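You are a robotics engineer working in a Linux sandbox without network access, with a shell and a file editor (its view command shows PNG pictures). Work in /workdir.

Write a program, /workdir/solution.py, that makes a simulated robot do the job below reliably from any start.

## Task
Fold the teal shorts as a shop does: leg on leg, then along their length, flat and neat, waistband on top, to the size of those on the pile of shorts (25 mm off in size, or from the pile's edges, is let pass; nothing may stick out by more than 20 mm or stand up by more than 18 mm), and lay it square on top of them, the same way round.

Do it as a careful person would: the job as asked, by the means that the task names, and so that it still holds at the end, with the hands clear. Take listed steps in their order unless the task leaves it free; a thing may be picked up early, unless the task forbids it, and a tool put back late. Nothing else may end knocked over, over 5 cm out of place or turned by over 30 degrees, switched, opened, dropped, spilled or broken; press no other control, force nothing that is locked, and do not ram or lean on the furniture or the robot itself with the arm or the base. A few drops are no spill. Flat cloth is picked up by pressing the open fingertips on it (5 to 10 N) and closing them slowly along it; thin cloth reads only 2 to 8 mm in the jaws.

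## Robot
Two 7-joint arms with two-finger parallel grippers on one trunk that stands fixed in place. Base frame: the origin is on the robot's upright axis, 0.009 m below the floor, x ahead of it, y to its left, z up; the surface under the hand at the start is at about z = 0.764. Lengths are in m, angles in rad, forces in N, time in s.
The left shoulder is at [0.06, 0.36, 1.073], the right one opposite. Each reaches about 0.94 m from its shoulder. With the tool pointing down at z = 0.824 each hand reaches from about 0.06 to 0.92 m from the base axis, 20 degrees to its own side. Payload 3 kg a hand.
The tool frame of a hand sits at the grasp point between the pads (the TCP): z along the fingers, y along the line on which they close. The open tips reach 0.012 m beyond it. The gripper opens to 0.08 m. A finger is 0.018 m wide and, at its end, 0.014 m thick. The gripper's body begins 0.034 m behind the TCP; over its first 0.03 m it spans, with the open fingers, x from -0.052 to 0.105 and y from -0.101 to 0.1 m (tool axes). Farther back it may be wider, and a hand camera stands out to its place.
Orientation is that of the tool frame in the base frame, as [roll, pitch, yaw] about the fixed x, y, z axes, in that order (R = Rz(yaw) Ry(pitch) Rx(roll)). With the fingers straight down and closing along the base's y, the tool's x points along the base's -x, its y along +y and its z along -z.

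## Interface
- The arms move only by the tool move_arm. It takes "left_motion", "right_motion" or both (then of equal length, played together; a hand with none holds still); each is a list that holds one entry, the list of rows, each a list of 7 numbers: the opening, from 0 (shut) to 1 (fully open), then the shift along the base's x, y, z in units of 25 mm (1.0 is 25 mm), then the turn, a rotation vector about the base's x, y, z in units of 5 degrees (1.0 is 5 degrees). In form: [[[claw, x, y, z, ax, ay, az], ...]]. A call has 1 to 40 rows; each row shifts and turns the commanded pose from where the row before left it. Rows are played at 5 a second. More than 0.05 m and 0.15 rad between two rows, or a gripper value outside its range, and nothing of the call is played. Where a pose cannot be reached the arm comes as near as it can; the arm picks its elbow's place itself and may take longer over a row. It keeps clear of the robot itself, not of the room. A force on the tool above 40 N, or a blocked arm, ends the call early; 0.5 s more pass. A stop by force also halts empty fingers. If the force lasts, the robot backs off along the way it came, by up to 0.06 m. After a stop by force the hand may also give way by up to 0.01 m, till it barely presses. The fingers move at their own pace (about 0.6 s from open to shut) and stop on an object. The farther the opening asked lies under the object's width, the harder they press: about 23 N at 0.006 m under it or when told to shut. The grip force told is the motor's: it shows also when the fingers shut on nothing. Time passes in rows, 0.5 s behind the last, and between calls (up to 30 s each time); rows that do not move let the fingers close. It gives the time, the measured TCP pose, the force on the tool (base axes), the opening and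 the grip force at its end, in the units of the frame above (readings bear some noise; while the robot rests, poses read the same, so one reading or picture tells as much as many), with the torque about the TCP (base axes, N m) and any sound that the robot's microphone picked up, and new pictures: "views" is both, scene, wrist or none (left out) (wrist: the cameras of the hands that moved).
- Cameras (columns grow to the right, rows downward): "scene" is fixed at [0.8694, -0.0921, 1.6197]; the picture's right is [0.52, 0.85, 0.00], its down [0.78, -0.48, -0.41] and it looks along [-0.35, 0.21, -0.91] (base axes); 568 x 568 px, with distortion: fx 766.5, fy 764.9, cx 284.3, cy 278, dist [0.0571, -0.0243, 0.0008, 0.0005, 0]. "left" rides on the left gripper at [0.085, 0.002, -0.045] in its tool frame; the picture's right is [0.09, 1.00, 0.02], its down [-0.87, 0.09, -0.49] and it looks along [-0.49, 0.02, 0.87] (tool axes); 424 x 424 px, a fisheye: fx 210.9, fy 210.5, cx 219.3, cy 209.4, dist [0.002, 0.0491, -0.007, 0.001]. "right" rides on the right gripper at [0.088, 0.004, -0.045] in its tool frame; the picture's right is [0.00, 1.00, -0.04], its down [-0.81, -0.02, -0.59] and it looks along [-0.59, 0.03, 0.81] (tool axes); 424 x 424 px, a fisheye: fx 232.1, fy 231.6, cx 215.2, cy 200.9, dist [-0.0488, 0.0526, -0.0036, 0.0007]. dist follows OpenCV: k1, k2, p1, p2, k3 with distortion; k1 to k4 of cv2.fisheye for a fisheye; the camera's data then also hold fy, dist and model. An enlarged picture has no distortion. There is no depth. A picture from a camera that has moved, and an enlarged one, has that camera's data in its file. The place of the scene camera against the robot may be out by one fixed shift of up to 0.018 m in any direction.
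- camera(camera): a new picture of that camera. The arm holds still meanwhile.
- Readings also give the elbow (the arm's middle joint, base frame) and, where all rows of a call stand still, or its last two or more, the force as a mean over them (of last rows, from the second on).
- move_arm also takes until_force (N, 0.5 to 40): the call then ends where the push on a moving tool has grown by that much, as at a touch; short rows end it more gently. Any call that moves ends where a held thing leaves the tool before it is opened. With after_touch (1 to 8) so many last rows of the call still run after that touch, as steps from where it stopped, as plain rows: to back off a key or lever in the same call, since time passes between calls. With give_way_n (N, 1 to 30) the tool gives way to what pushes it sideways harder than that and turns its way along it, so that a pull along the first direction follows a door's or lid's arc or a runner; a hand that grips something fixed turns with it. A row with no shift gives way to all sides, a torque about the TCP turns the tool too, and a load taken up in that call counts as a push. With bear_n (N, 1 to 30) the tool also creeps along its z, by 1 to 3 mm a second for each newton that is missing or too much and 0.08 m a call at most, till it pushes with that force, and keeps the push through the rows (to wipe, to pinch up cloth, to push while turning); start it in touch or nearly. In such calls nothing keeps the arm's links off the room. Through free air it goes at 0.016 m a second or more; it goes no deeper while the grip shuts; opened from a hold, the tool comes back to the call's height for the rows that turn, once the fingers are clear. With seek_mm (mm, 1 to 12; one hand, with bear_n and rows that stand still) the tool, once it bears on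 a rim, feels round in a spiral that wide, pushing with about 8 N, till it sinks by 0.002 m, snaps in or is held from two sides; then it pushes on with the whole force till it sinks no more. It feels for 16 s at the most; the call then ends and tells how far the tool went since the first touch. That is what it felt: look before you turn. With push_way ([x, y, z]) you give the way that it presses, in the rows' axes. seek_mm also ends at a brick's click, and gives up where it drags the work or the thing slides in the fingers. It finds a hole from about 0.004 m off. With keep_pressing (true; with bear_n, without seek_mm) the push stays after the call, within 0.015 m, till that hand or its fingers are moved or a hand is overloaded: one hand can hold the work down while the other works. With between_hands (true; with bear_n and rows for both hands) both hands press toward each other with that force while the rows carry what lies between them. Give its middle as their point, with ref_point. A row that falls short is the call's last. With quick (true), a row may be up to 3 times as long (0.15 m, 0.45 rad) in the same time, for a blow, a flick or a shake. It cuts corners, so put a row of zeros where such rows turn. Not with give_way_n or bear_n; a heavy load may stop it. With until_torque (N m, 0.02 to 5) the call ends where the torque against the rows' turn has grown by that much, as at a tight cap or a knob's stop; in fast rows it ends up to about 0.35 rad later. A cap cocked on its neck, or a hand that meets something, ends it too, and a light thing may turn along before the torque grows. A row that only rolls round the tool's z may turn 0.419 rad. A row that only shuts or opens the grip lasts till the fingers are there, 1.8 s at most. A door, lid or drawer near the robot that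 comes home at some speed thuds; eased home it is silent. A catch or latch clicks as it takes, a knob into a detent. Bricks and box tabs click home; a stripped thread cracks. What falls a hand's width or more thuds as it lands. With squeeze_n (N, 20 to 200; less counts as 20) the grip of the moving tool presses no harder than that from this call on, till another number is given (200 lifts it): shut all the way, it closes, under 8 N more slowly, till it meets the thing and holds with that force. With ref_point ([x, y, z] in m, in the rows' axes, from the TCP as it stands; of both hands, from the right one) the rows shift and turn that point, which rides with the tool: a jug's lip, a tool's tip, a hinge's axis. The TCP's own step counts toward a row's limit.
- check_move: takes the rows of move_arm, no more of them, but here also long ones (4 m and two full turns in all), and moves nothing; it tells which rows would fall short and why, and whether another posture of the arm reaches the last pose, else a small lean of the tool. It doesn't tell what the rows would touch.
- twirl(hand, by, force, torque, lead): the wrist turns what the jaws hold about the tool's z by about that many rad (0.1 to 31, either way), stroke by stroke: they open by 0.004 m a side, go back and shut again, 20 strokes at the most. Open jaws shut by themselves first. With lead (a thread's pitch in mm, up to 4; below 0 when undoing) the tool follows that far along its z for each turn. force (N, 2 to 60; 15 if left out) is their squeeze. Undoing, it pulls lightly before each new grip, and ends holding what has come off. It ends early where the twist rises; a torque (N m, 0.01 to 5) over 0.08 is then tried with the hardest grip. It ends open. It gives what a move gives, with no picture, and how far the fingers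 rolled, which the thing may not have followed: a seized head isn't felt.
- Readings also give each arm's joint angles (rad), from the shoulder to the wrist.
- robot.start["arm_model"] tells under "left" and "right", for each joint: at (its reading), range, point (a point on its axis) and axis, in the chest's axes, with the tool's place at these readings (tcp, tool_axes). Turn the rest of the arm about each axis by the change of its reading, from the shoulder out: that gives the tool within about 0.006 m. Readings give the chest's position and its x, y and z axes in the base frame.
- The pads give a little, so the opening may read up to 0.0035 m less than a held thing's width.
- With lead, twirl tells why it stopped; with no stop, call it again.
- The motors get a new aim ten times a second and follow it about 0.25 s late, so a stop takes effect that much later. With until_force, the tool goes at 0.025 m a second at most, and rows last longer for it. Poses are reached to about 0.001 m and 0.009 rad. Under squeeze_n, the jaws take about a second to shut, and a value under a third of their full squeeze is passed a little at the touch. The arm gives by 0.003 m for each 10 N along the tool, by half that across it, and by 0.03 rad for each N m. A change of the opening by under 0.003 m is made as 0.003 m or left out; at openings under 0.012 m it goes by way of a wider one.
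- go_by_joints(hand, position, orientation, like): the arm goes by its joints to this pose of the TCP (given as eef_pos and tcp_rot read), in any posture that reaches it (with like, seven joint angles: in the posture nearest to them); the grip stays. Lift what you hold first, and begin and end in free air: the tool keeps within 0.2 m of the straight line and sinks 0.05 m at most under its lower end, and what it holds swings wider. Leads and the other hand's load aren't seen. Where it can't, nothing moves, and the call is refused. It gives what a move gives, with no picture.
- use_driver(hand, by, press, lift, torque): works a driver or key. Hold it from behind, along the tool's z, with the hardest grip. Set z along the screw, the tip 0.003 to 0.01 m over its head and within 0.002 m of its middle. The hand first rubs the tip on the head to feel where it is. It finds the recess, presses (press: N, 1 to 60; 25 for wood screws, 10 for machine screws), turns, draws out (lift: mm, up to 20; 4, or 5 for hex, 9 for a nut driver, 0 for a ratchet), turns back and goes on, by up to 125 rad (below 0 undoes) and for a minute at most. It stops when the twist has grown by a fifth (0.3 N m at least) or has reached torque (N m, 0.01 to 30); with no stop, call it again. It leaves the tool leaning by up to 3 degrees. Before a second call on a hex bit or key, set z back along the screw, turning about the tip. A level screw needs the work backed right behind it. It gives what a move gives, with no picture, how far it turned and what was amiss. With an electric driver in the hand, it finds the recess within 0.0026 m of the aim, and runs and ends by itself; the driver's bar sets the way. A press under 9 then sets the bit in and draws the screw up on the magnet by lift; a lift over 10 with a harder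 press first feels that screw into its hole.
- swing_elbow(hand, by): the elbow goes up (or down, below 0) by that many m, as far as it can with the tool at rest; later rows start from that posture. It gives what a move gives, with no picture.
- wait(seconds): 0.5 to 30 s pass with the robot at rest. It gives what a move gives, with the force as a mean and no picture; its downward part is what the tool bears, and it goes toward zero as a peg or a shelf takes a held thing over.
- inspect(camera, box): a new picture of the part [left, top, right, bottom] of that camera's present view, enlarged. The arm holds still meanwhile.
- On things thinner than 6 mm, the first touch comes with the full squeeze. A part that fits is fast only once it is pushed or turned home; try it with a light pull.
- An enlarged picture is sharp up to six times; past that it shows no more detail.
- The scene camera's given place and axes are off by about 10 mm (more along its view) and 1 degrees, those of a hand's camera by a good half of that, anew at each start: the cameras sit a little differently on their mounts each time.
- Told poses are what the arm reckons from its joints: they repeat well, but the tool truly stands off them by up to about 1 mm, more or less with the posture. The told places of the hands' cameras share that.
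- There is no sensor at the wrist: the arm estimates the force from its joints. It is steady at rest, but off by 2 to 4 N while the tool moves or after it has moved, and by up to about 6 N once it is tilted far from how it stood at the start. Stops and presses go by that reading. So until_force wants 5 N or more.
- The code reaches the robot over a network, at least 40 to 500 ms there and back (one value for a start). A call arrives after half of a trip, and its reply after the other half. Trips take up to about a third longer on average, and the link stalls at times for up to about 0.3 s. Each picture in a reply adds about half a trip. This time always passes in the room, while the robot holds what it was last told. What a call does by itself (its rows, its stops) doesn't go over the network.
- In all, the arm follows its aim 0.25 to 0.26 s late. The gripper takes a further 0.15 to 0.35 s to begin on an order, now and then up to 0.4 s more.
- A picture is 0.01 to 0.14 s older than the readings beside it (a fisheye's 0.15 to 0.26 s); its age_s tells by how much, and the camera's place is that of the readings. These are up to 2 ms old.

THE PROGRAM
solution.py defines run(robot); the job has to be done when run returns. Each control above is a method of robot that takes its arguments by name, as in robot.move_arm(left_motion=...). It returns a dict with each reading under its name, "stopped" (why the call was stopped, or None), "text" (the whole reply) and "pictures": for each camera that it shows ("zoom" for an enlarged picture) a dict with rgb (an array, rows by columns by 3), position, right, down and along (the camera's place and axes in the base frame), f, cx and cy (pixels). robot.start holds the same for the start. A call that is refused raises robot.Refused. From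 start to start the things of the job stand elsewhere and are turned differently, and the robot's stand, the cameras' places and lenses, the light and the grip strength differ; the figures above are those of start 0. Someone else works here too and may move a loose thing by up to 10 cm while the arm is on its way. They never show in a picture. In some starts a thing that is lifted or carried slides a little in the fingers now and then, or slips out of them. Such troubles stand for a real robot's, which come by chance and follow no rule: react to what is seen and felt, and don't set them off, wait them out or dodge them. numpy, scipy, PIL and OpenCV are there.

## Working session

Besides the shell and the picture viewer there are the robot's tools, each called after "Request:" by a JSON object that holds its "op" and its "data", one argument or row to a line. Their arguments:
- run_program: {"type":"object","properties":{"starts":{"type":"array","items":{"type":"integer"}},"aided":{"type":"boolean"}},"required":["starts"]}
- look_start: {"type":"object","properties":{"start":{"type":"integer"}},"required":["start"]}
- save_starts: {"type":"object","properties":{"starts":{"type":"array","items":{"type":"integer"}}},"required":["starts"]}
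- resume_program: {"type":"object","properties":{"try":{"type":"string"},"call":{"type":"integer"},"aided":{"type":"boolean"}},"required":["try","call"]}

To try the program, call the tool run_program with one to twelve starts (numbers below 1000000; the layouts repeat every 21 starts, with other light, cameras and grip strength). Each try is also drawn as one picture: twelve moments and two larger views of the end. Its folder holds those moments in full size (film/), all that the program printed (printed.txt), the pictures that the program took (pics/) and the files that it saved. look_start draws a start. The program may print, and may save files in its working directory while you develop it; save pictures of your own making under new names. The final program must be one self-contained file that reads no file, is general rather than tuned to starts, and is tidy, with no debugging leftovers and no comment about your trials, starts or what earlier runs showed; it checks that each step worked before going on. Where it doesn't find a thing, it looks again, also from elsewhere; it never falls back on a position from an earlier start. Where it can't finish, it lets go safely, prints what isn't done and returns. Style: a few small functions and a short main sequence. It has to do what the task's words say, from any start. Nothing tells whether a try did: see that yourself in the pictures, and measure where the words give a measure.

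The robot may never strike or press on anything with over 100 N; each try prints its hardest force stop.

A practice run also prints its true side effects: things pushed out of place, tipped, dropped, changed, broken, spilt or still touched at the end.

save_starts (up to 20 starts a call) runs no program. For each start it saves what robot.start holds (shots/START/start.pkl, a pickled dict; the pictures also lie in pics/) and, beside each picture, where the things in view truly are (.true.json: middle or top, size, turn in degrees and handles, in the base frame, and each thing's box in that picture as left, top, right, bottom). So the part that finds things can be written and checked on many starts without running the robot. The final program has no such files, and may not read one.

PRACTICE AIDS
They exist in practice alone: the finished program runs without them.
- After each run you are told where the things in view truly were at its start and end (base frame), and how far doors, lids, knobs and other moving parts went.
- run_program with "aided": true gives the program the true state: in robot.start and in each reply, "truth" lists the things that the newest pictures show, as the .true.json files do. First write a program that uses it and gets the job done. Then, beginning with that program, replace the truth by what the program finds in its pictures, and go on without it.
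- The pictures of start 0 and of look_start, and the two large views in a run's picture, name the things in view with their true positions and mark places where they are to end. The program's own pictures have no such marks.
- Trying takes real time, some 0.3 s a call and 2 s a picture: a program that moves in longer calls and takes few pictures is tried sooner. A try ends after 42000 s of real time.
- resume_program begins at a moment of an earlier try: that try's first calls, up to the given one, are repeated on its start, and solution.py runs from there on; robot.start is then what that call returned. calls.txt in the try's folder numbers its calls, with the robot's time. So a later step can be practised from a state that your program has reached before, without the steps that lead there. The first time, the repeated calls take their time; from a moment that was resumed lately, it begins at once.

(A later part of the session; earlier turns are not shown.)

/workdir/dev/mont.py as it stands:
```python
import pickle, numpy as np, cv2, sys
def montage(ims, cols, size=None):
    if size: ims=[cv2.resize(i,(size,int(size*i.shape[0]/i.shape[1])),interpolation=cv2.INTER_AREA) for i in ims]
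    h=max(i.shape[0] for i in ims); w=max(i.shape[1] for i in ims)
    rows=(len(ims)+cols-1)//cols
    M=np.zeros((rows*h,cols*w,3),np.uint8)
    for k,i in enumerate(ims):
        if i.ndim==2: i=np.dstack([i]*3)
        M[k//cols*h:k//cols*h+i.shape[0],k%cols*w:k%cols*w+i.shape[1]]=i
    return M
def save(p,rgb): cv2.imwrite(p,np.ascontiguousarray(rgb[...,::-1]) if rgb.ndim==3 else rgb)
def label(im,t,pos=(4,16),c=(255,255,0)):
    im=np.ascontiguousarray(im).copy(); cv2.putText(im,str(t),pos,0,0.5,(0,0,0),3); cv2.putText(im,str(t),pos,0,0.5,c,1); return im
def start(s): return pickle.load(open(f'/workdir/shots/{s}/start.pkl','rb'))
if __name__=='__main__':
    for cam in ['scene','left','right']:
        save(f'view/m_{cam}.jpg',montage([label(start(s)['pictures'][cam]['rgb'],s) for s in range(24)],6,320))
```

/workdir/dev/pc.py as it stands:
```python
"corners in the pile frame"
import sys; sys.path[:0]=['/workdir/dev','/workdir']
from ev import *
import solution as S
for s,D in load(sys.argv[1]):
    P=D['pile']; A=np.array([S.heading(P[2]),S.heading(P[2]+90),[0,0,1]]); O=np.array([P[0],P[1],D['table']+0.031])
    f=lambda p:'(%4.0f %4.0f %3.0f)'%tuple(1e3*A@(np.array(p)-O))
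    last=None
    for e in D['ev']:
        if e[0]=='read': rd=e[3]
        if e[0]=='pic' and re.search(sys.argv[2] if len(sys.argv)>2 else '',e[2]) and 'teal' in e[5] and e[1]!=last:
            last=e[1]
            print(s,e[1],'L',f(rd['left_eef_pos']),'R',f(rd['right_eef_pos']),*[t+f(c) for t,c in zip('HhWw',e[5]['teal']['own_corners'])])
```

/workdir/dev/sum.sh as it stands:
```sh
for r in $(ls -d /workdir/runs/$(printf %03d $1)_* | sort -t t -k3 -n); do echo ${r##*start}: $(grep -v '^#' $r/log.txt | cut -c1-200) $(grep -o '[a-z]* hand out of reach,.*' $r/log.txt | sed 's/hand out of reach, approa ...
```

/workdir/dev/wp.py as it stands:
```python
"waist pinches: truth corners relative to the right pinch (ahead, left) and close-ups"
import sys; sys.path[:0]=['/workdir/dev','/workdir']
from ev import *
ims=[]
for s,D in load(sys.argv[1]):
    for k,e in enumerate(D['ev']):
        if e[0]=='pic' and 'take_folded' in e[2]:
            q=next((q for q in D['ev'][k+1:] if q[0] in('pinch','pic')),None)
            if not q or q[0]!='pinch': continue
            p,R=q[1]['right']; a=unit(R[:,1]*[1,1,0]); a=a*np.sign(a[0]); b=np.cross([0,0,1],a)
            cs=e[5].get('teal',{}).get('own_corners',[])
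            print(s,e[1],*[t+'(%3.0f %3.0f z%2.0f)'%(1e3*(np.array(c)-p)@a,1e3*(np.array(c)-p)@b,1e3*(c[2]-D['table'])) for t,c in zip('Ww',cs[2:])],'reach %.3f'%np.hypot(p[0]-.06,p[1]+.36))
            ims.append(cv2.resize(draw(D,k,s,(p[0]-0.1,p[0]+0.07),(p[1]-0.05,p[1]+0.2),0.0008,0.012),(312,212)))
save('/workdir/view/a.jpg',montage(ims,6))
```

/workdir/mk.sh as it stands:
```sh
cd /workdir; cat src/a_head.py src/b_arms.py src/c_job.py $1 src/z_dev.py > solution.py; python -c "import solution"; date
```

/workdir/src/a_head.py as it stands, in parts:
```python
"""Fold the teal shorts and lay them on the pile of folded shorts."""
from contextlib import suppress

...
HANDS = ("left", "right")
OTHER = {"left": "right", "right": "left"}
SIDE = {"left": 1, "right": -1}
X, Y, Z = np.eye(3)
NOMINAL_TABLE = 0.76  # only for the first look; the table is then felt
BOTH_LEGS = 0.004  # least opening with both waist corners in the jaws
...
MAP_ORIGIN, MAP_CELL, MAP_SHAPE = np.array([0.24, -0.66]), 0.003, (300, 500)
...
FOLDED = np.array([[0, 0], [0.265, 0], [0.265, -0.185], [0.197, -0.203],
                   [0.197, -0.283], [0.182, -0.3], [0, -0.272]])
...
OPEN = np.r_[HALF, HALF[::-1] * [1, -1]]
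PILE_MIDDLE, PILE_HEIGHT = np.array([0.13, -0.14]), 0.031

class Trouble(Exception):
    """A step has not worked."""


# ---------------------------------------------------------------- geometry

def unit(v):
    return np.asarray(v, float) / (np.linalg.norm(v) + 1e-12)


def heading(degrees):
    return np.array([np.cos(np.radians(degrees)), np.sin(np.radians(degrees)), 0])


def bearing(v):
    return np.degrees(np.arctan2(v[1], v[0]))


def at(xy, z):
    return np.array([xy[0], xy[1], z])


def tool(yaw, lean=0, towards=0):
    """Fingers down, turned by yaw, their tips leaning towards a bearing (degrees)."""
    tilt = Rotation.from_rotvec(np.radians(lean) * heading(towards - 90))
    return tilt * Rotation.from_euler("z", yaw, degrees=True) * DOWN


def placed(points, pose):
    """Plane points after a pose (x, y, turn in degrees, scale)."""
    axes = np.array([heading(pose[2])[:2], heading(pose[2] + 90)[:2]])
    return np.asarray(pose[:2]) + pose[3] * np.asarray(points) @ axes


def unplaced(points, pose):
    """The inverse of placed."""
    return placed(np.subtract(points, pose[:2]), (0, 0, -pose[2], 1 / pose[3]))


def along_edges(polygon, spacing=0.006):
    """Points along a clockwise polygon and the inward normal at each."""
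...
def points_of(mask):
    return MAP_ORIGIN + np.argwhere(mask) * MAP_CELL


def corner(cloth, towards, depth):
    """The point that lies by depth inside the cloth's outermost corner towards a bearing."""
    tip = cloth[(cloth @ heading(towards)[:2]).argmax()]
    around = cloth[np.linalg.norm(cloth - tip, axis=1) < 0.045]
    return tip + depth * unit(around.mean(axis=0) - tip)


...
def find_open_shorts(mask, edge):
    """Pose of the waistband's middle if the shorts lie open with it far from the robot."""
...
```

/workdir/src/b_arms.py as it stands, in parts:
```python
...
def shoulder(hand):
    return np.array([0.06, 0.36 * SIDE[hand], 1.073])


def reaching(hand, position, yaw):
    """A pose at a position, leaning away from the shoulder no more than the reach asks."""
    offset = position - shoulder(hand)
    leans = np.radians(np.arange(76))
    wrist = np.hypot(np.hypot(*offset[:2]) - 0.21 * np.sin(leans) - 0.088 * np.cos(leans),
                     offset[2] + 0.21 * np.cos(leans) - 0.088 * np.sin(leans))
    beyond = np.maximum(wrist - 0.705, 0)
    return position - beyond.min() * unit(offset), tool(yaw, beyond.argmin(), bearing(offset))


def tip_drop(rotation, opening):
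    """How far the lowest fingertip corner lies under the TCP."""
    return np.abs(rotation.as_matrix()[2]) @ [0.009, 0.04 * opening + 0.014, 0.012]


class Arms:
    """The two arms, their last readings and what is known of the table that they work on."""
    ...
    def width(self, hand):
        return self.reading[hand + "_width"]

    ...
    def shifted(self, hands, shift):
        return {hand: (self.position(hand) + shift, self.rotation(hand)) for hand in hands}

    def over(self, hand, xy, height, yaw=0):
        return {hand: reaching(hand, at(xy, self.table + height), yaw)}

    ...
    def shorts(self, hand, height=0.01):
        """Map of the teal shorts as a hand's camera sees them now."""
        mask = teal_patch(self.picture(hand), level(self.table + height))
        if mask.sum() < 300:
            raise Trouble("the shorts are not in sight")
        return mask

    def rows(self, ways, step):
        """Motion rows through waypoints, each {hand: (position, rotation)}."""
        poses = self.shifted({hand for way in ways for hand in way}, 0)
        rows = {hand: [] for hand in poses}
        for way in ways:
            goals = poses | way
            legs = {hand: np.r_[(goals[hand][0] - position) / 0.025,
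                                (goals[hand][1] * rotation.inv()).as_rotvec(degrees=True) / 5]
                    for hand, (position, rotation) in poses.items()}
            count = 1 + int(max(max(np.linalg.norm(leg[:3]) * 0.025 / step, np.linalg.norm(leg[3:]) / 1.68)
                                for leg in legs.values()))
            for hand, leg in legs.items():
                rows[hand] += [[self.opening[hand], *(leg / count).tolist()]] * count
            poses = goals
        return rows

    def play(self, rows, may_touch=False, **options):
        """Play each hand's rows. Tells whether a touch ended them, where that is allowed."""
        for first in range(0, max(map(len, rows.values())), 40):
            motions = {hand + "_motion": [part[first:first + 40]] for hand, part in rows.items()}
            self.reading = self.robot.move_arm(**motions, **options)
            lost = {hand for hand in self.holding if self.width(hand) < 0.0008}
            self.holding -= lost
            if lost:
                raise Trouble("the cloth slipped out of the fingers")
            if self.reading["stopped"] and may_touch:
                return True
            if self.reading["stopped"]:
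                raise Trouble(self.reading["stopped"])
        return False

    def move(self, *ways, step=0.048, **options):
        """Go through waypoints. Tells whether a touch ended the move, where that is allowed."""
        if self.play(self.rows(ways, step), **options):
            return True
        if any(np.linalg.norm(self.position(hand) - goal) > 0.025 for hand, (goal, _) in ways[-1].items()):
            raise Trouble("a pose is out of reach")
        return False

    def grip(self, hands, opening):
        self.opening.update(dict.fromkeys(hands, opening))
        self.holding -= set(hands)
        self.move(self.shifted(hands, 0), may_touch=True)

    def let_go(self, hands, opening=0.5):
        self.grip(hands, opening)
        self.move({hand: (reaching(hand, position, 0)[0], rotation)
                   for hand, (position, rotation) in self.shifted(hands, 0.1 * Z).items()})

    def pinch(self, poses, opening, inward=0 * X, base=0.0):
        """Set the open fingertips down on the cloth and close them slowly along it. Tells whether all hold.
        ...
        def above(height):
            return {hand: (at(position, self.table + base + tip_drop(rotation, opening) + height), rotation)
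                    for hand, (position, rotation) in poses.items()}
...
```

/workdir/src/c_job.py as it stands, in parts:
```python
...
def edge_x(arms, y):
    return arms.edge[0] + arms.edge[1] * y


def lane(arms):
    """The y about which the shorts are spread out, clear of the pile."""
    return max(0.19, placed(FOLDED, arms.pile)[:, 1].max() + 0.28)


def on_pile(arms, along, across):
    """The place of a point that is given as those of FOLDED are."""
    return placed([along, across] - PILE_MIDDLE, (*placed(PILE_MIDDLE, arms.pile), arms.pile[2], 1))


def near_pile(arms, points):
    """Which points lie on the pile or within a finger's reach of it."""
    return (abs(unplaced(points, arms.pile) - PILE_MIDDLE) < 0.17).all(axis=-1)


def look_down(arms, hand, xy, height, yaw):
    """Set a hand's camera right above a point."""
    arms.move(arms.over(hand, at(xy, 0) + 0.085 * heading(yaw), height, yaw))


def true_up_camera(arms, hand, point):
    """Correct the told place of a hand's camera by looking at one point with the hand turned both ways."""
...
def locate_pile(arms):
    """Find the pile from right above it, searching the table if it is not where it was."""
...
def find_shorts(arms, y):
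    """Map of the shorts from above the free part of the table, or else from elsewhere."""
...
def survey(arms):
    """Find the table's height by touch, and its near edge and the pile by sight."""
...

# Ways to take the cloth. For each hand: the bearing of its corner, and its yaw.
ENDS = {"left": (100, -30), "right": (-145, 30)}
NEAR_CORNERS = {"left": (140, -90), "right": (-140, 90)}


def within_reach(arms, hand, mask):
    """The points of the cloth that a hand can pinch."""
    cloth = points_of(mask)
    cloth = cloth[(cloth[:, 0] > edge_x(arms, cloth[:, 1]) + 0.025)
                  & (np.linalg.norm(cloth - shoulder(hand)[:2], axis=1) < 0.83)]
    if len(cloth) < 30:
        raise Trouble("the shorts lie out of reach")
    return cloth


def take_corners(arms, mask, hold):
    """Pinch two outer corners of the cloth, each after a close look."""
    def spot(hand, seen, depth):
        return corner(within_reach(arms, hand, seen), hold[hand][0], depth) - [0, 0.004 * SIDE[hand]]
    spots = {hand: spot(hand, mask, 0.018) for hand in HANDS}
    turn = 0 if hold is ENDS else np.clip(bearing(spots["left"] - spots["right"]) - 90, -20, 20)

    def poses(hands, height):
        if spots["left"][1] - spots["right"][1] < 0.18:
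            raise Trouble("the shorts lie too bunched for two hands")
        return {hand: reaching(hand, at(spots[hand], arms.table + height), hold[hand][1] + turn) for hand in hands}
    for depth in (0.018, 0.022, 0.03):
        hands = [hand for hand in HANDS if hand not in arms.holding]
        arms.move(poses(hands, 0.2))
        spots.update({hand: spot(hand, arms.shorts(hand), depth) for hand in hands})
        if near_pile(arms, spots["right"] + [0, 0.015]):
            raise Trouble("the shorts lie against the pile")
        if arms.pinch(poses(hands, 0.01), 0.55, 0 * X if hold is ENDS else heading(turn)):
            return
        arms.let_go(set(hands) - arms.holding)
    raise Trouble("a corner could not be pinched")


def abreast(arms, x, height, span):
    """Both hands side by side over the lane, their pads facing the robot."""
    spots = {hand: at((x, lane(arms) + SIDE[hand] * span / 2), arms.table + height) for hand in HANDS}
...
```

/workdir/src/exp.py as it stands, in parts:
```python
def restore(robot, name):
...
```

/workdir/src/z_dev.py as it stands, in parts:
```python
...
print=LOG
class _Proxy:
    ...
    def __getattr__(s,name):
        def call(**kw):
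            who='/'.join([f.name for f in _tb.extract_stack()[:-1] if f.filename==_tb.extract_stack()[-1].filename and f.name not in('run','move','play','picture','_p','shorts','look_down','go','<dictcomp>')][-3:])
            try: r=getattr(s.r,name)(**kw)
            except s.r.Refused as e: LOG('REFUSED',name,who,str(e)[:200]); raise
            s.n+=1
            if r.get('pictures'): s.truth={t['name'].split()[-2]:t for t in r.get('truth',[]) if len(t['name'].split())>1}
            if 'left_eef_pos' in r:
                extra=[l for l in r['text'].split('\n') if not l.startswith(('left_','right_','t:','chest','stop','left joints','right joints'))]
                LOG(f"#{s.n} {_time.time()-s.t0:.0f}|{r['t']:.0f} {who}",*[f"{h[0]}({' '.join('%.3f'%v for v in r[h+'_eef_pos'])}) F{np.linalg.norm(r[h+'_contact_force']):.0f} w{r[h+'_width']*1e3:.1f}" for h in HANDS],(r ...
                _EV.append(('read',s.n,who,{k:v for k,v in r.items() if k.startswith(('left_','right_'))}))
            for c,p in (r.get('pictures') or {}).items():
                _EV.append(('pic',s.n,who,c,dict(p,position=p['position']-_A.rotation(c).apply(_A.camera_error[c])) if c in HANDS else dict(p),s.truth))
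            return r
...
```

```bash
cd /workdir && python - <<'E'
B,C='src/b_arms.py','src/c_job.py'
def sub(path, a, b):
    s=open(path).read(); assert s.count(a)==1,(path,a,s.count(a)); open(path,'w').write(s.replace(a,b))
s=open(B).read()
i,j=s.index('def reaching'),s.index('def tip_drop')
s=s[:i]+'''def overreach(hand, position, pointing):
    """How much farther than it should the wrist stands from the shoulder, with the fingers pointing so."""
    offset = position - 0.21 * pointing - shoulder(hand)
    along, across = np.sum(offset * pointing, axis=-1), np.linalg.norm(np.cross(offset, pointing), axis=-1)
    return np.maximum(np.hypot(along, across - 0.088) - 0.705, 0)


def reaching(hand, position, yaw):
    """A pose at a position, leaning away from the shoulder no more than the reach asks."""
    offset = position - shoulder(hand)
    leans = np.radians(np.arange(76))[:, None]
    beyond = overreach(hand, position, np.sin(leans) * heading(bearing(offset)) - np.cos(leans) * Z)
    return position - beyond.min() * unit(offset), tool(yaw, beyond.argmin(), bearing(offset))


'''+s[j:]
open(B,'w').write(s)
s=open(C).read()
head=s[:s.index('# Ways to take the cloth.')]
open(C,'w').write(head+'''# Ways to take the cloth. For each hand: the bearing of its corner, and its yaw.
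HEAP = {"left": (100, -30), "right": (-145, 30)}
ENDS = {"left": (120, -30), "right": (-118, 30)}
NEAR_CORNERS = {"left": (140, -90), "right": (-140, 90)}
DIAGONAL = {"left": (55, -20), "right": (-140, 30)}


def within_reach(arms, hand, mask):
    """The points of the cloth that a hand can pinch."""
    cloth = points_of(mask)
    cloth = cloth[(cloth[:, 0] > edge_x(arms, cloth[:, 1]) + 0.025)
                  & (np.linalg.norm(cloth - shoulder(hand)[:2], axis=1) < 0.83)]
    if len(cloth) < 30:
        raise Trouble("the shorts lie out of reach")
    return cloth


def two_corners(arms, mask, hold):
    """Bearings and places of the corners of a hold, chosen more to the sides if the hands need the room."""
    for share in np.linspace(0, 1, 5):
        towards = {hand: (1 - share) * hold[hand][0] + share * 90 * SIDE[hand] for hand in HANDS}
        spots = {hand: corner(within_reach(arms, hand, mask), towards[hand], 0.018) for hand in HANDS}
        if spots["left"][1] - spots["right"][1] > 0.19:
            return towards, spots
    raise Trouble("the shorts lie too bunched for two hands")


def take_corners(arms, mask, hold):
    """Pinch two outer corners of the cloth, each after a close look."""
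    towards, spots = two_corners(arms, mask, hold)
    turn = np.clip(bearing(spots["left"] - spots["right"]) - 90, -20, 20) if hold is NEAR_CORNERS else 0
    inward = heading(turn) * (hold is NEAR_CORNERS)

    def poses(hands, height):
        return {hand: reaching(hand, at(spots[hand], arms.table + height), hold[hand][1] + turn) for hand in hands}
    for depth, opening in ((0.018, 0.55), (0.02, 0.75), (0.028, 0.9)):
        hands = [hand for hand in HANDS if hand not in arms.holding]
        arms.move(poses(hands, 0.2))
        for hand in hands:
            cloth = within_reach(arms, hand, arms.shorts(hand))
            spots[hand] = corner(cloth, towards[hand], depth) - [0, 0.004 * SIDE[hand]]
        if spots["left"][1] - spots["right"][1] < 0.175 or near_pile(arms, spots["right"] + [0, 0.015]):
            raise Trouble("there is no room to pinch the corners")
        if arms.pinch(poses(hands, 0.01), opening, inward):
            return
        arms.let_go(set(hands) - arms.holding)
        inward = 0 * X
    raise Trouble("a corner could not be pinched")


def abreast(arms, x, height, span):
    """Both hands side by side over the lane, their pads facing the robot."""
    spots = {hand: at((x, lane(arms) + SIDE[hand] * span / 2), arms.table + height) for hand in HANDS}
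    return {hand: reaching(hand, spots[hand] + max(0, span / 2 - 0.22) * Y, -80 * SIDE[hand]) for hand in HANDS}


def stretch(arms):
    """Lift the cloth by both hands and part them till it is taut. Gives their distance."""
    arms.move(arms.shifted(HANDS, 0.14 * Z), abreast(arms, 0.58, 0.52, max(0.2, arms.span() - 0.04)))
    arms.move(abreast(arms, 0.58, 0.52, 0.66), step=0.008, until_force=5, may_touch=True)
    print("span", arms.span())  # DEV
    return arms.span()


def may_slide_off(arms):
    """Whether the cloth hangs broadly over the table's edge with too little of it on top."""
    arms.move(arms.over("right", (0.62, lane(arms) - 0.2), 0.34, 45))
    cloth = points_of(arms.shorts("right"))
    depth = cloth[:, 0] - edge_x(arms, cloth[:, 1])
    area, breadth = (depth > 0).sum() * MAP_CELL ** 2, (abs(depth - 0.02) < MAP_CELL / 2).sum() * MAP_CELL
    print("on top", area, breadth)  # DEV
    return breadth > 0.15 and area < 0.11


def draw_over_edge(arms, span, whole):
    """Draw the hanging cloth over the table's edge, which smooths it: all of it, or its upper part."""
    edge = edge_x(arms, lane(arms))
    path = [(edge - 0.07, 0.54), (edge - 0.07, 0.09), (edge + 0.16, 0.07)]
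    path += [(0.8, 0.09), (0.85, 0.18), (0.85, 0.1)] if whole else [(edge + 0.315, 0.05)]
    arms.move(*[abreast(arms, x, height, span) for x, height in path], step=0.04)
    arms.let_go(["right"])
    if may_slide_off(arms):
        raise Trouble("too much of the shorts hangs over the edge")
    arms.let_go(["left"])
    arms.move(arms.over("right", (0.58, -0.15), 0.25, 60))


def spread(arms, first_holds):
    """Regrasp and lay out the shorts till they lie open, waistband away. Gives their pose."""
    mask, spans = find_shorts(arms, lane(arms)), [0]
    for hold in [*first_holds, *[NEAR_CORNERS] * 7]:
        if all(0.4 < span < 0.49 for span in spans[-2:]):  # twice by a side seam
            hold = DIAGONAL
        take_corners(arms, mask, hold)
        spans.append(stretch(arms))
        if hold is HEAP or (hold is NEAR_CORNERS and 0.29 < spans[-1] < 0.39):
            draw_over_edge(arms, 0.97 * spans[-1], whole=False)
        else:
            draw_over_edge(arms, max(0.2, 0.85 * spans[-1]), whole=True)
        mask = find_shorts(arms, lane(arms))
        pose = find_open_shorts(mask, edge_x(arms, lane(arms)))
        if pose is not None:
            return pose
    raise Trouble("the shorts could not be spread out")


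def step_aside(arms, hands):
    """Let go, and take the hands up and out to their own sides."""
    arms.let_go(hands, 0.7)
    arms.move({hand: reaching(hand, at((0.5, 0.55 * SIDE[hand]), arms.table + 0.35), -60 * SIDE[hand])
               for hand in hands})


def trail_out(arms):
    """Hang what is held from one hand and trail it down across the lane, well on the table."""
    y = lane(arms)
    x = edge_x(arms, y) + 0.21
    arms.move({hand: (reaching(hand, at(position, arms.table + 0.4), 0)[0], rotation)
               for hand, (position, rotation) in arms.shifted(HANDS, 0).items()})
    hand = min(arms.holding)
    step_aside(arms, [OTHER[hand]])
    yaw = -60 * SIDE[hand]
    arms.move(arms.over(hand, arms.position(hand), 0.55, yaw), arms.over(hand, (x, y - 0.15 * SIDE[hand]), 0.6, yaw),
              arms.over(hand, (x, y + 0.06 + 0.22 * SIDE[hand]), 0.13, yaw))
    step_aside(arms, [hand])


def start_afresh(arms):
    """Bring the shorts, from wherever they are, to lie drawn out across the lane."""
    for depth in (0.02, 0.03, 0.04):
        if arms.holding:
            break
        step_aside(arms, HANDS)
        spot = corner(within_reach(arms, "left", find_shorts(arms, lane(arms) - 0.15)), 120, depth)
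        look_down(arms, "left", spot, 0.25, -30)
        spot = corner(within_reach(arms, "left", arms.shorts("left")), 120, depth)
        base = (PILE_HEIGHT + 0.003) * near_pile(arms, spot + [0, 0.02])
        arms.pinch(arms.over("left", spot, 0.01, bearing(spot - shoulder("left")[:2])), 0.7, base=base)
    if not arms.holding:
        raise Trouble("the shorts could not be picked up")
    trail_out(arms)
    locate_pile(arms)


# ---------------------------------------------------------------- folding

def side_seam(arms, pose, hand):
    """The point of the side seam just below the waistband's left or right corner."""
    side, turn = SIDE[hand], pose[2]
    look_down(arms, "left", placed([-0.08, 0.18 * side], pose), 0.2, turn)
    cloth = points_of(arms.shorts("left", 0.015))
    ring = cloth[abs(np.linalg.norm(cloth - corner(cloth, turn + 35 * side, 0), axis=1) - 0.07) < 0.002]
    if len(ring) < 5:
        raise Trouble("the side seam was not found")
    return at(corner(ring, turn + 110 * side, 0), 0)


def fold_leg_on_leg(arms, pose):
    """Carry the left end of the waist over onto the right one, and slide both within the right hand's reach."""
    turn = pose[2]
    end = side_seam(arms, pose, "right") + 0.027 * heading(turn + 90) + 0.005 * heading(turn)
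    for depth in (0.008, 0.012, 0.016):
        start = side_seam(arms, pose, "left") - depth * heading(turn + 90)
        if arms.pinch(arms.over("left", start, 0.01, turn), 0.5):
            break
        arms.let_go(["left"])
    else:
        raise Trouble("the side seam could not be pinched")
    arms.move(*[arms.over("left", start + (end - start) * (1 - np.cos(angle)) / 2, 0.022 + 0.14 * np.sin(angle), turn)
                for angle in np.radians(range(30, 181, 30))], step=0.03)
    too_far = end[0] - np.sqrt(max(0.81 ** 2 - (end[1] + 0.37) ** 2, 0.3))
    print("too far", too_far)  # DEV
    if too_far > 0.004:
        arms.move(arms.over("left", end, 0.0145, turn), step=0.004, until_force=12, may_touch=True)
        arms.move(arms.shifted(["left"], -too_far * X), step=0.01)
    arms.let_go(["left"], 0.35)


def take_folded_waist(arms):
    """Pinch the folded waistband: its fold with the left hand, both its corners with the right one."""
    middle = arms.position("left") + [-0.01, 0.07, 0]
    for depth in (0.007, 0.01, 0.014):
        look_down(arms, "left", middle, 0.28, 0)
        cloth = points_of(arms.shorts("left", 0.015))
        cloth = cloth[np.linalg.norm(cloth - middle[:2] - [0.09, 0], axis=1) < 0.16]
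        if len(cloth) < 300:
            raise Trouble("the folded waist is not in sight")
        fold, corners = at(corner(cloth, 30, 0), 0), at(corner(cloth, -45, 0), 0)
        breadth, turn = np.linalg.norm(fold - corners), bearing(fold - corners) - 90
        print("waist", breadth, turn)  # DEV
        if not 0.165 < breadth < 0.215:
            raise Trouble("the waist does not lie corner on corner")
        insets = {"left": 0.014, "right": np.clip(breadth - 0.024, 0.16, 0.167)}
        poses = {hand: (at(fold - insets[hand] * heading(turn + 90) - depth * heading(turn), arms.table + 0.15),
                        tool(turn - 90 * SIDE[hand], 17, turn - 102 * SIDE[hand])) for hand in HANDS}
        arms.move({"left": poses["left"]})
        if arms.pinch(poses, 0.75, -heading(turn)) and arms.width("right") > BOTH_LEGS:
            return
        arms.let_go(HANDS)
        arms.move(arms.over("right", (0.58, -0.15), 0.25, 90))
    raise Trouble("the folded waist could not be pinched")


def waist_hold(arms, fold, turn, span, height, tilt=0, left_lean=0.0, right_lean=0.0):
    """Both hands on the folded waist. They lean towards each other, or by a share of their most ahead."""
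    across = span * (np.cos(np.radians(tilt)) * heading(turn + 90) + np.sin(np.radians(tilt)) * Z)
    left = at(fold, arms.table + height + across[2] / 2)
    leans = {"left": (1 - left_lean) * 22 * heading(turn - 90) + left_lean * 62 * heading(-36),
             "right": (1 - right_lean) * 22 * heading(turn + 90) + right_lean * 48 * heading(turn + 5)}
    rotations = {hand: tool(turn - 90 * SIDE[hand], np.linalg.norm(leans[hand]), bearing(leans[hand]))
                 for hand in HANDS}
    for _ in range(40):
        left -= 0.002 * heading(turn) * (overreach("left", left, rotations["left"].apply(Z)) > 0.007)
    return {"left": (left, rotations["left"]), "right": (left - across, rotations["right"])}


def smooth_legs(arms, span):
    """Draw the legs, hanging from the folded waist, over the table's edge so that they lie on each other."""
    y = lane(arms) + 0.03
    edge = edge_x(arms, y - 0.1)
    path = [(0.1, 0.5, 6), (-0.07, 0.52, 6), (-0.07, 0.09, 0), (0.16, 0.07, 0), (0.28, 0.07, 0, 0.3, 0.4),
            (0.28, 0.3, 4, 0.3, 0.4), (0.18, 0.54, 6, 0.3, 0.4)]
    arms.move(arms.shifted(HANDS, 0.14 * Z), *[waist_hold(arms, (edge + x, y), 0, span, *rest) for x, *rest in path],
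              step=0.04)
    if arms.width("right") < BOTH_LEGS:
        raise Trouble("a waist corner slipped out of the fingers")


# ---------------------------------------------------------------- laying them on the pile

# Ways of the waist over the pile: along it, height above it, tilt, and the shares of lean of the two hands.
HANG = [(-0.02, 0.53, 6, 0.9, 0.9), (-0.01, 0.53, 6, 1, 1)]
SWING_OUT = [(0.2, 0.53, 6, 1, 1), (0.21, 0.5, 6, 1, 1), (0.2, 0.46, 6, 1, 1)]
TRAIL_HEMS = [(0.11, 0.43, 5, 0.9, 0.95), (0, 0.35, 3, 0.8, 0.85)]
TRAIL_LEGS = [(-0.1, 0.245, 0, 0.2, 0.2)]
LIFT_OFF = [(0.05, 0.42, 5, 0.6, 0.6), (0.08, 0.53, 6, 0.9, 0.9)]
FOLD_OVER = [(-0.19, 0.135), (-0.22, 0.07), (-0.12, 0.16), (-0.03, 0.2), (0.05, 0.19), (0.14, 0.16, 0, 0.35, 0.15),
             (0.21, 0.09, 0, 0.62, 0.25), (0.233, 0.055, 0, 0.68, 0.25)]
WITHDRAW = [(0.233, 0.14, 0, 0.72, 0.3)]


def carry_waist(arms, span, path, aside, **options):
    """Lead the waist over the pile. While the legs hang, it keeps to the right by aside, as they hang to the left."""
    ways = []
    for along, height, *rest in path:
        share = np.clip((height - 0.15) / 0.3, 0, 1)
        ways.append(waist_hold(arms, on_pile(arms, along, -0.013 - share * aside), arms.pile[2] - 6 * share, span,
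                               PILE_HEIGHT + height, *rest))
    arms.move(*ways, **{"step": 0.035, **options})


def seen_on_pile(arms, hand, beyond=-1):
    """The shorts on the pile as a hand's camera sees them, given as the points of FOLDED are."""
    cloth = unplaced(points_of(arms.shorts(hand, PILE_HEIGHT + 0.008)), arms.pile)
    if (cloth[:, 0] > beyond).sum() < 100:
        raise Trouble("the shorts have not come to lie on the pile")
    return cloth[cloth[:, 0] > beyond]


def lay_on_pile(arms, span):
    """Trail the legs onto the pile from its far side till they lie true, then fold the waist forward over them."""
    aside = 0.045
    for tolerance in (0.013, 0.016, 0.025):
        carry_waist(arms, span, HANG, aside)
        arms.robot.wait(seconds=1.5)
        carry_waist(arms, span, SWING_OUT, aside, step=0.075, quick=True)
        carry_waist(arms, span, TRAIL_HEMS, aside)
        right = np.percentile(seen_on_pile(arms, "right", 0.12)[:, 1], 0.3)
        carry_waist(arms, span, TRAIL_LEGS, aside)
        left = np.percentile(seen_on_pile(arms, "left", 0.08)[:, 1], 99.7)
        print("legs", left, right)  # DEV
        if left - right > 0.315:
            raise Trouble("the legs do not lie on each other")
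        if abs(right - HEM_EDGE) < tolerance:
            break
        carry_waist(arms, span, LIFT_OFF, aside)
        aside = np.clip(aside + 0.8 * (right - HEM_EDGE), 0, 0.085)
    else:
        raise Trouble("the legs do not come to lie true on the pile")
    carry_waist(arms, span, FOLD_OVER, 0)
    arms.grip(HANDS, 0.4)
    carry_waist(arms, span, WITHDRAW, 0)
    arms.move(arms.over("left", (0.6, 0.35), 0.3, -80))


def folded_bounds(arms):
    """The near right and the far left corner of the box round the folded shorts, as seen from above."""
    look_down(arms, "right", placed(PILE_MIDDLE, arms.pile) - [0, 0.05], 0.3, 90)
    return np.percentile(seen_on_pile(arms, "right"), [0.2, 99.8], axis=0)


def pat_flat(arms):
    """Pat the folded shorts down along their edges and over their middle."""
    low, high = bounds = folded_bounds(arms)
    print("before pat", bounds - BOUNDS)  # DEV
    if abs(bounds - BOUNDS).max() > 0.04:
        raise Trouble("the shorts do not lie square on the pile")
    points, normals = along_edges(FOLDED, 0.035)
    points = low + (points - BOUNDS[0]) / np.ptp(FOLDED, axis=0) * (high - low) + 0.018 * normals
    spots = [*PILE_MIDDLE + [[0.05, -0.02], [-0.04, -0.06], [-0.04, 0.05], [0.05, 0.06]], *points]
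    arms.opening["right"] = 0.15

    def tips(spot, height):
        position, rotation = arms.over("right", on_pile(arms, *spot), 0.06, 185)["right"]
        return {"right": (at(position, arms.table + PILE_HEIGHT + height + tip_drop(rotation, 0.15)), rotation)}
    arms.move(tips(spots[0], 0.1))
    arms.move(*[tips(spot, height) for spot in spots for height in (0.05, 0.005, 0.005, 0.05)], step=0.03)
    arms.move(arms.shifted(["right"], 0.1 * Z))


def check_result(arms):
    """Compare the edges and the size of the folded shorts with those of the pile under them."""
    off = folded_bounds(arms) - BOUNDS
    print("RESULT near/right, far/left", off)  # DEV
    if abs(off).max() > 0.021 or abs(off[1] - off[0]).max() > 0.025:
        raise Trouble("the shorts do not lie square on the pile")


# ---------------------------------------------------------------- the job

def fold_onto_pile(arms, untouched):
    """One go at the whole job."""
    if not untouched:
        start_afresh(arms)
    fold_leg_on_leg(arms, spread(arms, [HEAP, ENDS] if untouched else [ENDS]))
    locate_pile(arms)
    take_folded_waist(arms)
    span = arms.span() + 0.006
    smooth_legs(arms, span)
    lay_on_pile(arms, span)
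    pat_flat(arms)
    check_result(arms)


def run(robot):
    arms = Arms(robot)
    for _ in range(ATTEMPTS):
        try:
            untouched = arms.pile is None
            if untouched:
                survey(arms)
            fold_onto_pile(arms, untouched)
            print("The teal shorts lie folded on the pile.")
            return
        except (Trouble, robot.Refused) as trouble:
            print("A step has not worked:", trouble)
    with suppress(Trouble, robot.Refused):
        if arms.holding:
            trail_out(arms)
    with suppress(Trouble, robot.Refused):
        step_aside(arms, HANDS)
    print("Not done: the teal shorts do not lie neatly folded on the pile.")
''')
A='src/a_head.py'
sub(A,"PILE_MIDDLE, PILE_HEIGHT =","BOUNDS = np.array([FOLDED.min(axis=0), FOLDED.max(axis=0)])\nHEM_EDGE = -0.292  # where the legs' right edge is to touch down\nPILE_MIDDLE, PILE_HEIGHT =")
sub(A,"NOMINAL_TABLE =","ATTEMPTS = 8\nNOMINAL_TABLE =")
sub('src/z_dev.py',"            try: r=getattr(s.r,name)(**kw)","            if _time.time()-s.t0>LIMIT and ('spread' in who or 'afresh' in who): raise TimeoutError()\n            try: r=getattr(s.r,name)(**kw)")
sub('src/z_dev.py',"_EV=[]","_EV=[]; LIMIT=3300")
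E
cat src/restore.py - > src/exp.py <<'E'


def run(robot):
    arms, D = restore(robot, '049_start4')
    end = arms.position("left")
    too_far = end[0] - np.sqrt(max(0.81 ** 2 - (end[1] + 0.37) ** 2, 0.3))
    arms.move(arms.shifted(["left"], (arms.table + 0.0145 - end[2]) * Z), step=0.004, until_force=12, may_touch=True)
    arms.robot.camera(camera="scene")
    arms.move(arms.shifted(["left"], -too_far * X), step=0.01)
    arms.robot.camera(camera="scene")
    arms.let_go(["left"], 0.35)
    p = arms.shifted(["left"], 0)
    true_up_camera(arms, "left", at((0.7, 0.27), arms.table + 0.02))
    true_up_camera(arms, "right", at(on_pile(arms, 0.015, -0.255), arms.table + PILE_HEIGHT))
    arms.move(p)
    locate_pile(arms)
    take_folded_waist(arms)
    span = arms.span() + 0.006
    smooth_legs(arms, span)
    lay_on_pile(arms, span)
    pat_flat(arms)
    check_result(arms)
E
sh mk.sh src/exp.py
```

```text
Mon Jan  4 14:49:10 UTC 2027
```

Request:
{"op": "resume_program", "data": {
  "try": "049_start4",
  "call": 77,
  "aided": true
}}

```text
start 4: the program ran to its end; ended at 203 s after 23 calls; force stops 0; side effects: none; picture: runs/053_start4/film.png
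truly, at the start (base frame, m): teal shorts middle [0.704, 0.277, 0.777], its own corners (two of the hem, then the upper outer ends) [[0.652, 0.312, 0.746], [0.682, 0.205, 0.747], [0.66, 0.186, 0.771], [0.609, 0.311, 0.75]], the middle of its top edge [0.703, 0.191, 0.791], 19% lying open; folded beige shorts middle [0.724, -0.132, 0.768]; folded blue shorts middle [0.72, -0.138, 0.753]
truly, at the end (base frame, m): teal shorts middle [0.548, 0.246, 0.729], its own corners (two of the hem, then the upper outer ends) [[0.558, 0.505, 0.754], [0.466, 0.098, 0.529], [0.711, 0.115, 0.762], [0.687, 0.109, 0.772]], the middle of its top edge [0.753, 0.273, 0.773], 40% lying open; folded beige shorts middle [0.724, -0.132, 0.768]; folded blue shorts middle [0.72, -0.138, 0.753]
```

```bash
cd /workdir; head -3 runs/053_start4/log.txt | cut -c1-150; sh dev/sum.sh 53; python dev/pc.py 53; python dev/wp.py 53; python dev/ev.py 53 'f=:(right|left)' res=0.0025 cols=5 'x=(0.4,0.92)' 'y=(-0.4,0.4)' dz=0.037
```

```text
#1 7|168  l(0.737 0.131 0.763) F7 w7.0 r(0.579 -0.150 0.996) F2 w39.8  
#3 27|171  l(0.637 0.130 0.763) F4 w6.8 r(0.580 -0.150 0.996) F2 w39.8  
#5 41|173 let_go/grip l(0.638 0.130 0.763) F1 w27.6 r(0.580 -0.150 0.996) F2 w39.8  
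4: camera left [0.011, 0.002, 0.0] 0.83928597 camera right [0.0, 0.002, 0.0] 0.9591698 pile [0.582, -0.009, 6.719, 0.99] 0.767 waist 0.16 -17.418 EXC [('run', 842), ('take_folded_waist', 654)] Trouble('the waist does not lie corner on corner')
4 2 L ( 170  120 -14) R ( -19 -140 219) H(  44  505 -23) h(-119   64 -155) W( 237  108 -17) w( 219  106 -10)
4 4 L (  72  131 -14) R ( -19 -140 219) H(  37  513 -23) h(-102  119 -247) W( 142  109 -14) w( 117  109  -6)
4 9 L (  66  272 249) R ( -19 -140 219) H(  37  513 -23) h(-102  119 -248) W( 143  108 -15) w( 118  104  -5)
4 12 L ( 234  253 249) R ( -19 -141 219) H(  37  513 -23) h(-102  119 -248) W( 143  108 -15) w( 118  104  -5)
4 15 L ( 234  253 249) R ( -70 -242 249) H(  37  513 -23) h(-102  119 -248) W( 143  108 -15) w( 118  104  -5)
4 18 L ( 234  253 249) R ( 100 -262 250) H(  37  513 -23) h(-102  119 -248) W( 143  108 -15) w( 118  104  -5)
4 21 L (  71  133  83) R ( 133 -102 269) H(  37  513 -23) h(-102  119 -248) W( 143  108 -15) w( 118  104  -5)
4 23 L ( 154  194 249) R ( 133 -102 269) H(  37  513 -23) h(-102  119 -248) W( 143  108 -15) w( 118  104  -5)Traceback (most recent call last):
  File "/workdir/dev/wp.py", line 14, in <module>
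    save('/workdir/view/a.jpg',montage(ims,6))
                               ~~~~~~~^^^^^^^
  File "/workdir/dev/mont.py", line 4, in montage
    h=max(i.shape[0] for i in ims); w=max(i.shape[1] for i in ims)
ValueError: max() iterable argument is empty
```

View /workdir/view/a.jpg

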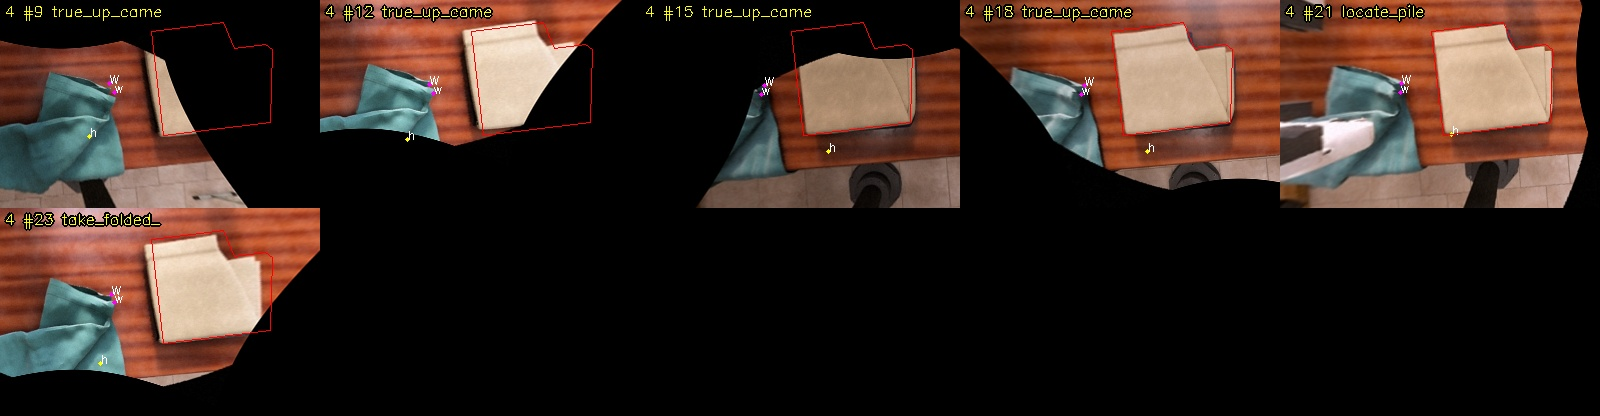

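```bash
cd /workdir && cat > dev/sub.py <<'E'
A,B,C,Z=['/workdir/src/'+n for n in('a_head.py','b_arms.py','c_job.py','z_dev.py')]
def sub(path, a, b):
    s=open(path).read(); assert s.count(a)==1,(path,a,s.count(a)); open(path,'w').write(s.replace(a,b))
E
PYTHONPATH=dev python - <<'E'
from sub import *
sub(C,"0.165 < breadth < 0.215","0.15 < breadth < 0.215")
sub(C,'{"left": 0.014, "right": np.clip(breadth - 0.024, 0.16, 0.167)}','{"left": 0.013, "right": np.clip(breadth - 0.022, 0.142, 0.165)}')
sub(C,'''and arms.width("right") > BOTH_LEGS:
            return
''','''and arms.width("right") > BOTH_LEGS:
            return arms.span() + 0.005 + max(0, 0.18 - breadth) / 2
''')
sub(C,'''both its corners with the right one."""''','''both corners with the right. Gives its taut span."""''')
sub(C,'''    take_folded_waist(arms)
    span = arms.span() + 0.006
''','''    span = take_folded_waist(arms)
''')
E
tail -4 runs/053_start4/calls.txt | cut -c1-100
cat src/restore.py - > src/exp.py <<'E'


def run(robot):
    arms, D = restore(robot, '053_start4')
    span = take_folded_waist(arms)
    smooth_legs(arms, span)
    lay_on_pile(arms, span)
    pat_flat(arms)
    check_result(arms)
E
sh mk.sh src/exp.py
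```

```text
97 200.8 s move_arm
98 200.9 s camera
99 202.8 s move_arm
100 202.9 s camera
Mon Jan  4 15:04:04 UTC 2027
```

Request:
{"op": "resume_program", "data": {
  "try": "053_start4",
  "call": 98,
  "aided": true
}}

```text
start 4: the program ran to its end; ended at 226 s after 10 calls; force stops 0; side effects: teal shorts is still touched; picture: runs/054_start4/film.png
truly, at the start (base frame, m): teal shorts middle [0.704, 0.277, 0.777], its own corners (two of the hem, then the upper outer ends) [[0.652, 0.312, 0.746], [0.682, 0.205, 0.747], [0.66, 0.186, 0.771], [0.609, 0.311, 0.75]], the middle of its top edge [0.703, 0.191, 0.791], 19% lying open; folded beige shorts middle [0.724, -0.132, 0.768]; folded blue shorts middle [0.72, -0.138, 0.753]
truly, at the end (base frame, m): teal shorts middle [0.669, 0.222, 0.845], its own corners (two of the hem, then the upper outer ends) [[0.492, 0.104, 0.78], [0.498, 0.077, 0.758], [0.746, 0.165, 1.036], [0.745, 0.155, 1.033]], the middle of its top edge [0.75, 0.34, 1.05], 29% lying open; folded beige shorts middle [0.724, -0.132, 0.768]; folded blue shorts middle [0.72, -0.138, 0.753]
```

```bash
cd /workdir; sh dev/sum.sh 54; python dev/pc.py 54; python dev/wp.py 54; python dev/ev.py 54 'f=:(right|left)' res=0.0018 cols=4 'x=(0.4,0.92)' 'y=(-0.4,0.35)' dz=0.037
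```

```text
4: waist 0.157 -17.745 EXC [('run', 830), ('smooth_legs', 685), ('move', 330)] Trouble('a pose is out of reach') right : row 6 (row 6: the arm is stretched; short by 0.01 m and 0.0 rad)']
4 2 L ( 153  193 249) R ( 133 -102 269) H(  37  513 -23) h(-102  119 -248) W( 143  108 -15) w( 118  104  -5)
4 2 W( 15 -21 z16) w( -6 -34 z26) reach 0.814
```

View /workdir/view/a.jpg

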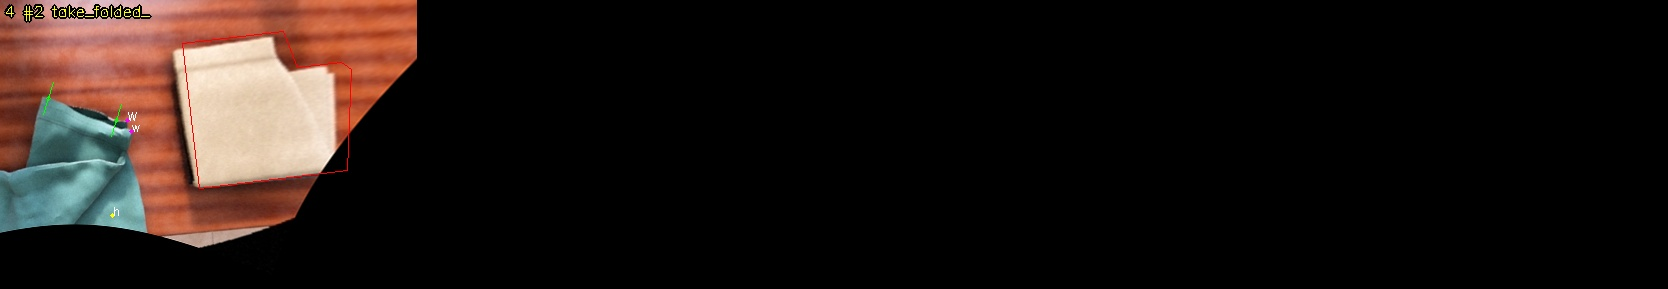

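```bash
cd /workdir && PYTHONPATH=dev python - <<'E'
from sub import *
sub(A,"from contextlib import suppress","import re\nfrom contextlib import suppress")
sub(A,'''    """A step has not worked."""
''','''    """A step has not worked."""


class FellShort(Trouble):
    """An arm has not reached the pose of a row."""

    def __init__(self, row):
        super().__init__("a pose is out of reach")
        self.row = row
''')
sub(B,'''each {hand: (position, rotation)}."""''','''each {hand: (position, rotation)}, and the count of rows up to each."""''')
sub(B,'''        rows = {hand: [] for hand in poses}
''','''        rows, counts = {hand: [] for hand in poses}, []
''')
sub(B,'''            poses = goals
        return rows
''','''            poses = goals
            counts.append(count)
        return rows, np.cumsum(counts)
''')
sub(B,'''                raise Trouble(self.reading["stopped"])
''','''                raise Trouble(self.reading["stopped"])
            short = re.search(r"out of reach.*?row (\\d+)", self.reading["text"])
            if short:
                raise FellShort(first + int(short[1]))
''')
sub(B,'''        """Go through waypoints. Tells whether a touch ended the move, where that is allowed."""
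        if self.play(self.rows(ways, step), **options):
            return True
        if any(np.linalg.norm(self.position(hand) - goal) > 0.025 for hand, (goal, _) in ways[-1].items()):
            raise Trouble("a pose is out of reach")
        return False
''','''        """Go through waypoints, or close by where one is just out of reach. Tells whether a touch ended that."""
        rows, ends = self.rows(ways, step)
        try:
            return self.play(rows, **options)
        except FellShort as short:
            missed, *rest = ways[np.searchsorted(ends, short.row):]
            if any(np.linalg.norm(self.position(hand) - goal) > 0.05 for hand, (goal, _) in missed.items()):
                raise
        return bool(rest) and self.move(*rest, step=step, **options)
''')
sub(C,'''    for _ in range(40):
        left -= 0.002 * heading(turn) * (overreach("left", left, rotations["left"].apply(Z)) > 0.007)
    return {"left": (left, rotations["left"]), "right": (left - across, rotations["right"])}
''','''    for back in np.arange(0, 0.1, 0.002):
        poses = {hand: (position - back * heading(turn), rotations[hand])
                 for hand, position in zip(HANDS, (left, left - across))}
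        if all(overreach(hand, position, rotation.apply(Z)) < 0.007 for hand, (position, rotation) in poses.items()):
            break
    return poses
''')
E
grep -h -o 'out of reach.*' runs/*/log.txt | sed 's/[0-9.]\+/N/g' | sort | uniq -c | sort -rn | head -8 | cut -c1-220
sh mk.sh src/exp.py
```

```text
     11 out of reach
      8 out of reach, approached as far as the arm can: row N (row N: joint N at its end (N is at the shoulder); short by N m and N rad)']
      7 out of reach")
      3 out of reach, approached as far as the arm can: row N (row N: the arm is stretched; short by N m and N rad)']
      1 out of reach, approached as far as the arm can: row N (row N: the arm would meet the other arm; short by N m and N rad)']
      1 out of reach')
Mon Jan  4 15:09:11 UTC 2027
```

Request:
{"op": "resume_program", "data": {
  "try": "053_start4",
  "call": 98,
  "aided": true
}}

```text
start 4: the program ran to its end; ended at 323 s after 41 calls; force stops 0; side effects: none; picture: runs/055_start4/film.png
truly, at the start (base frame, m): teal shorts middle [0.704, 0.277, 0.777], its own corners (two of the hem, then the upper outer ends) [[0.652, 0.312, 0.746], [0.682, 0.205, 0.747], [0.66, 0.186, 0.771], [0.609, 0.311, 0.75]], the middle of its top edge [0.703, 0.191, 0.791], 19% lying open; folded beige shorts middle [0.724, -0.132, 0.768]; folded blue shorts middle [0.72, -0.138, 0.753]
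truly, at the end (base frame, m): teal shorts middle [0.701, -0.139, 0.785], its own corners (two of the hem, then the upper outer ends) [[0.792, -0.246, 0.778], [0.799, -0.296, 0.782], [0.86, -0.157, 0.787], [0.846, -0.172, 0.79]], the middle of its top edge [0.834, 0.008, 0.783], 31% lying open; folded beige shorts middle [0.724, -0.132, 0.767]; folded blue shorts middle [0.72, -0.138, 0.753]
```

```bash
cd /workdir; sh dev/sum.sh 55; python dev/pc.py 55;  python dev/ev.py 55 'f=:(right|left)' res=0.0015 cols=4 'x=(0.45,0.92)' 'y=(-0.4,0.15)' dz=0.039 'sl=slice(1,99)'
```

```text
4: waist 0.157 -17.745 legs -0.043 -0.314 legs -0.031 -0.306 before pat [[-0.021, -0.016], [-0.003, -0.005]] RESULT near/right, far/left [[-0.02, -0.015], [-0.005, -0.005]]
4 2 L ( 154  194 249) R ( 133 -102 269) H(  37  513 -23) h(-102  119 -248) W( 143  108 -15) w( 118  104  -5)
4 15 L (  -1  -41 355) R ( -10 -187 347) H( 198 -266   2) h( 208 -310  -6) W( -13 -206 354) w( -15 -219 346)
4 17 L (-101  -25 245) R (-106 -172 244) H( 194 -267   2) h( 200 -311   2) W(-101 -192 247) w(-102 -203 243)
4 23 L (  -1  -29 355) R ( -10 -175 346) H( 202 -250   3) h( 218 -297   1) W( -14 -195 352) w( -14 -207 344)
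4 25 L (-101  -20 244) R (-108 -165 245) H( 199 -250   2) h( 211 -296   8) W(-103 -185 248) w(-103 -195 243)
4 31 L (  61  353 269) R ( 132 -104 269) H( 181 -260   2) h( 183 -305   9) W( 262 -179  11) w( 250 -193  12)
4 41 L (  61  353 269) R ( 132 -104 269) H( 181 -260   1) h( 182 -311   5) W( 259 -180  10) w( 244 -193  13)
```

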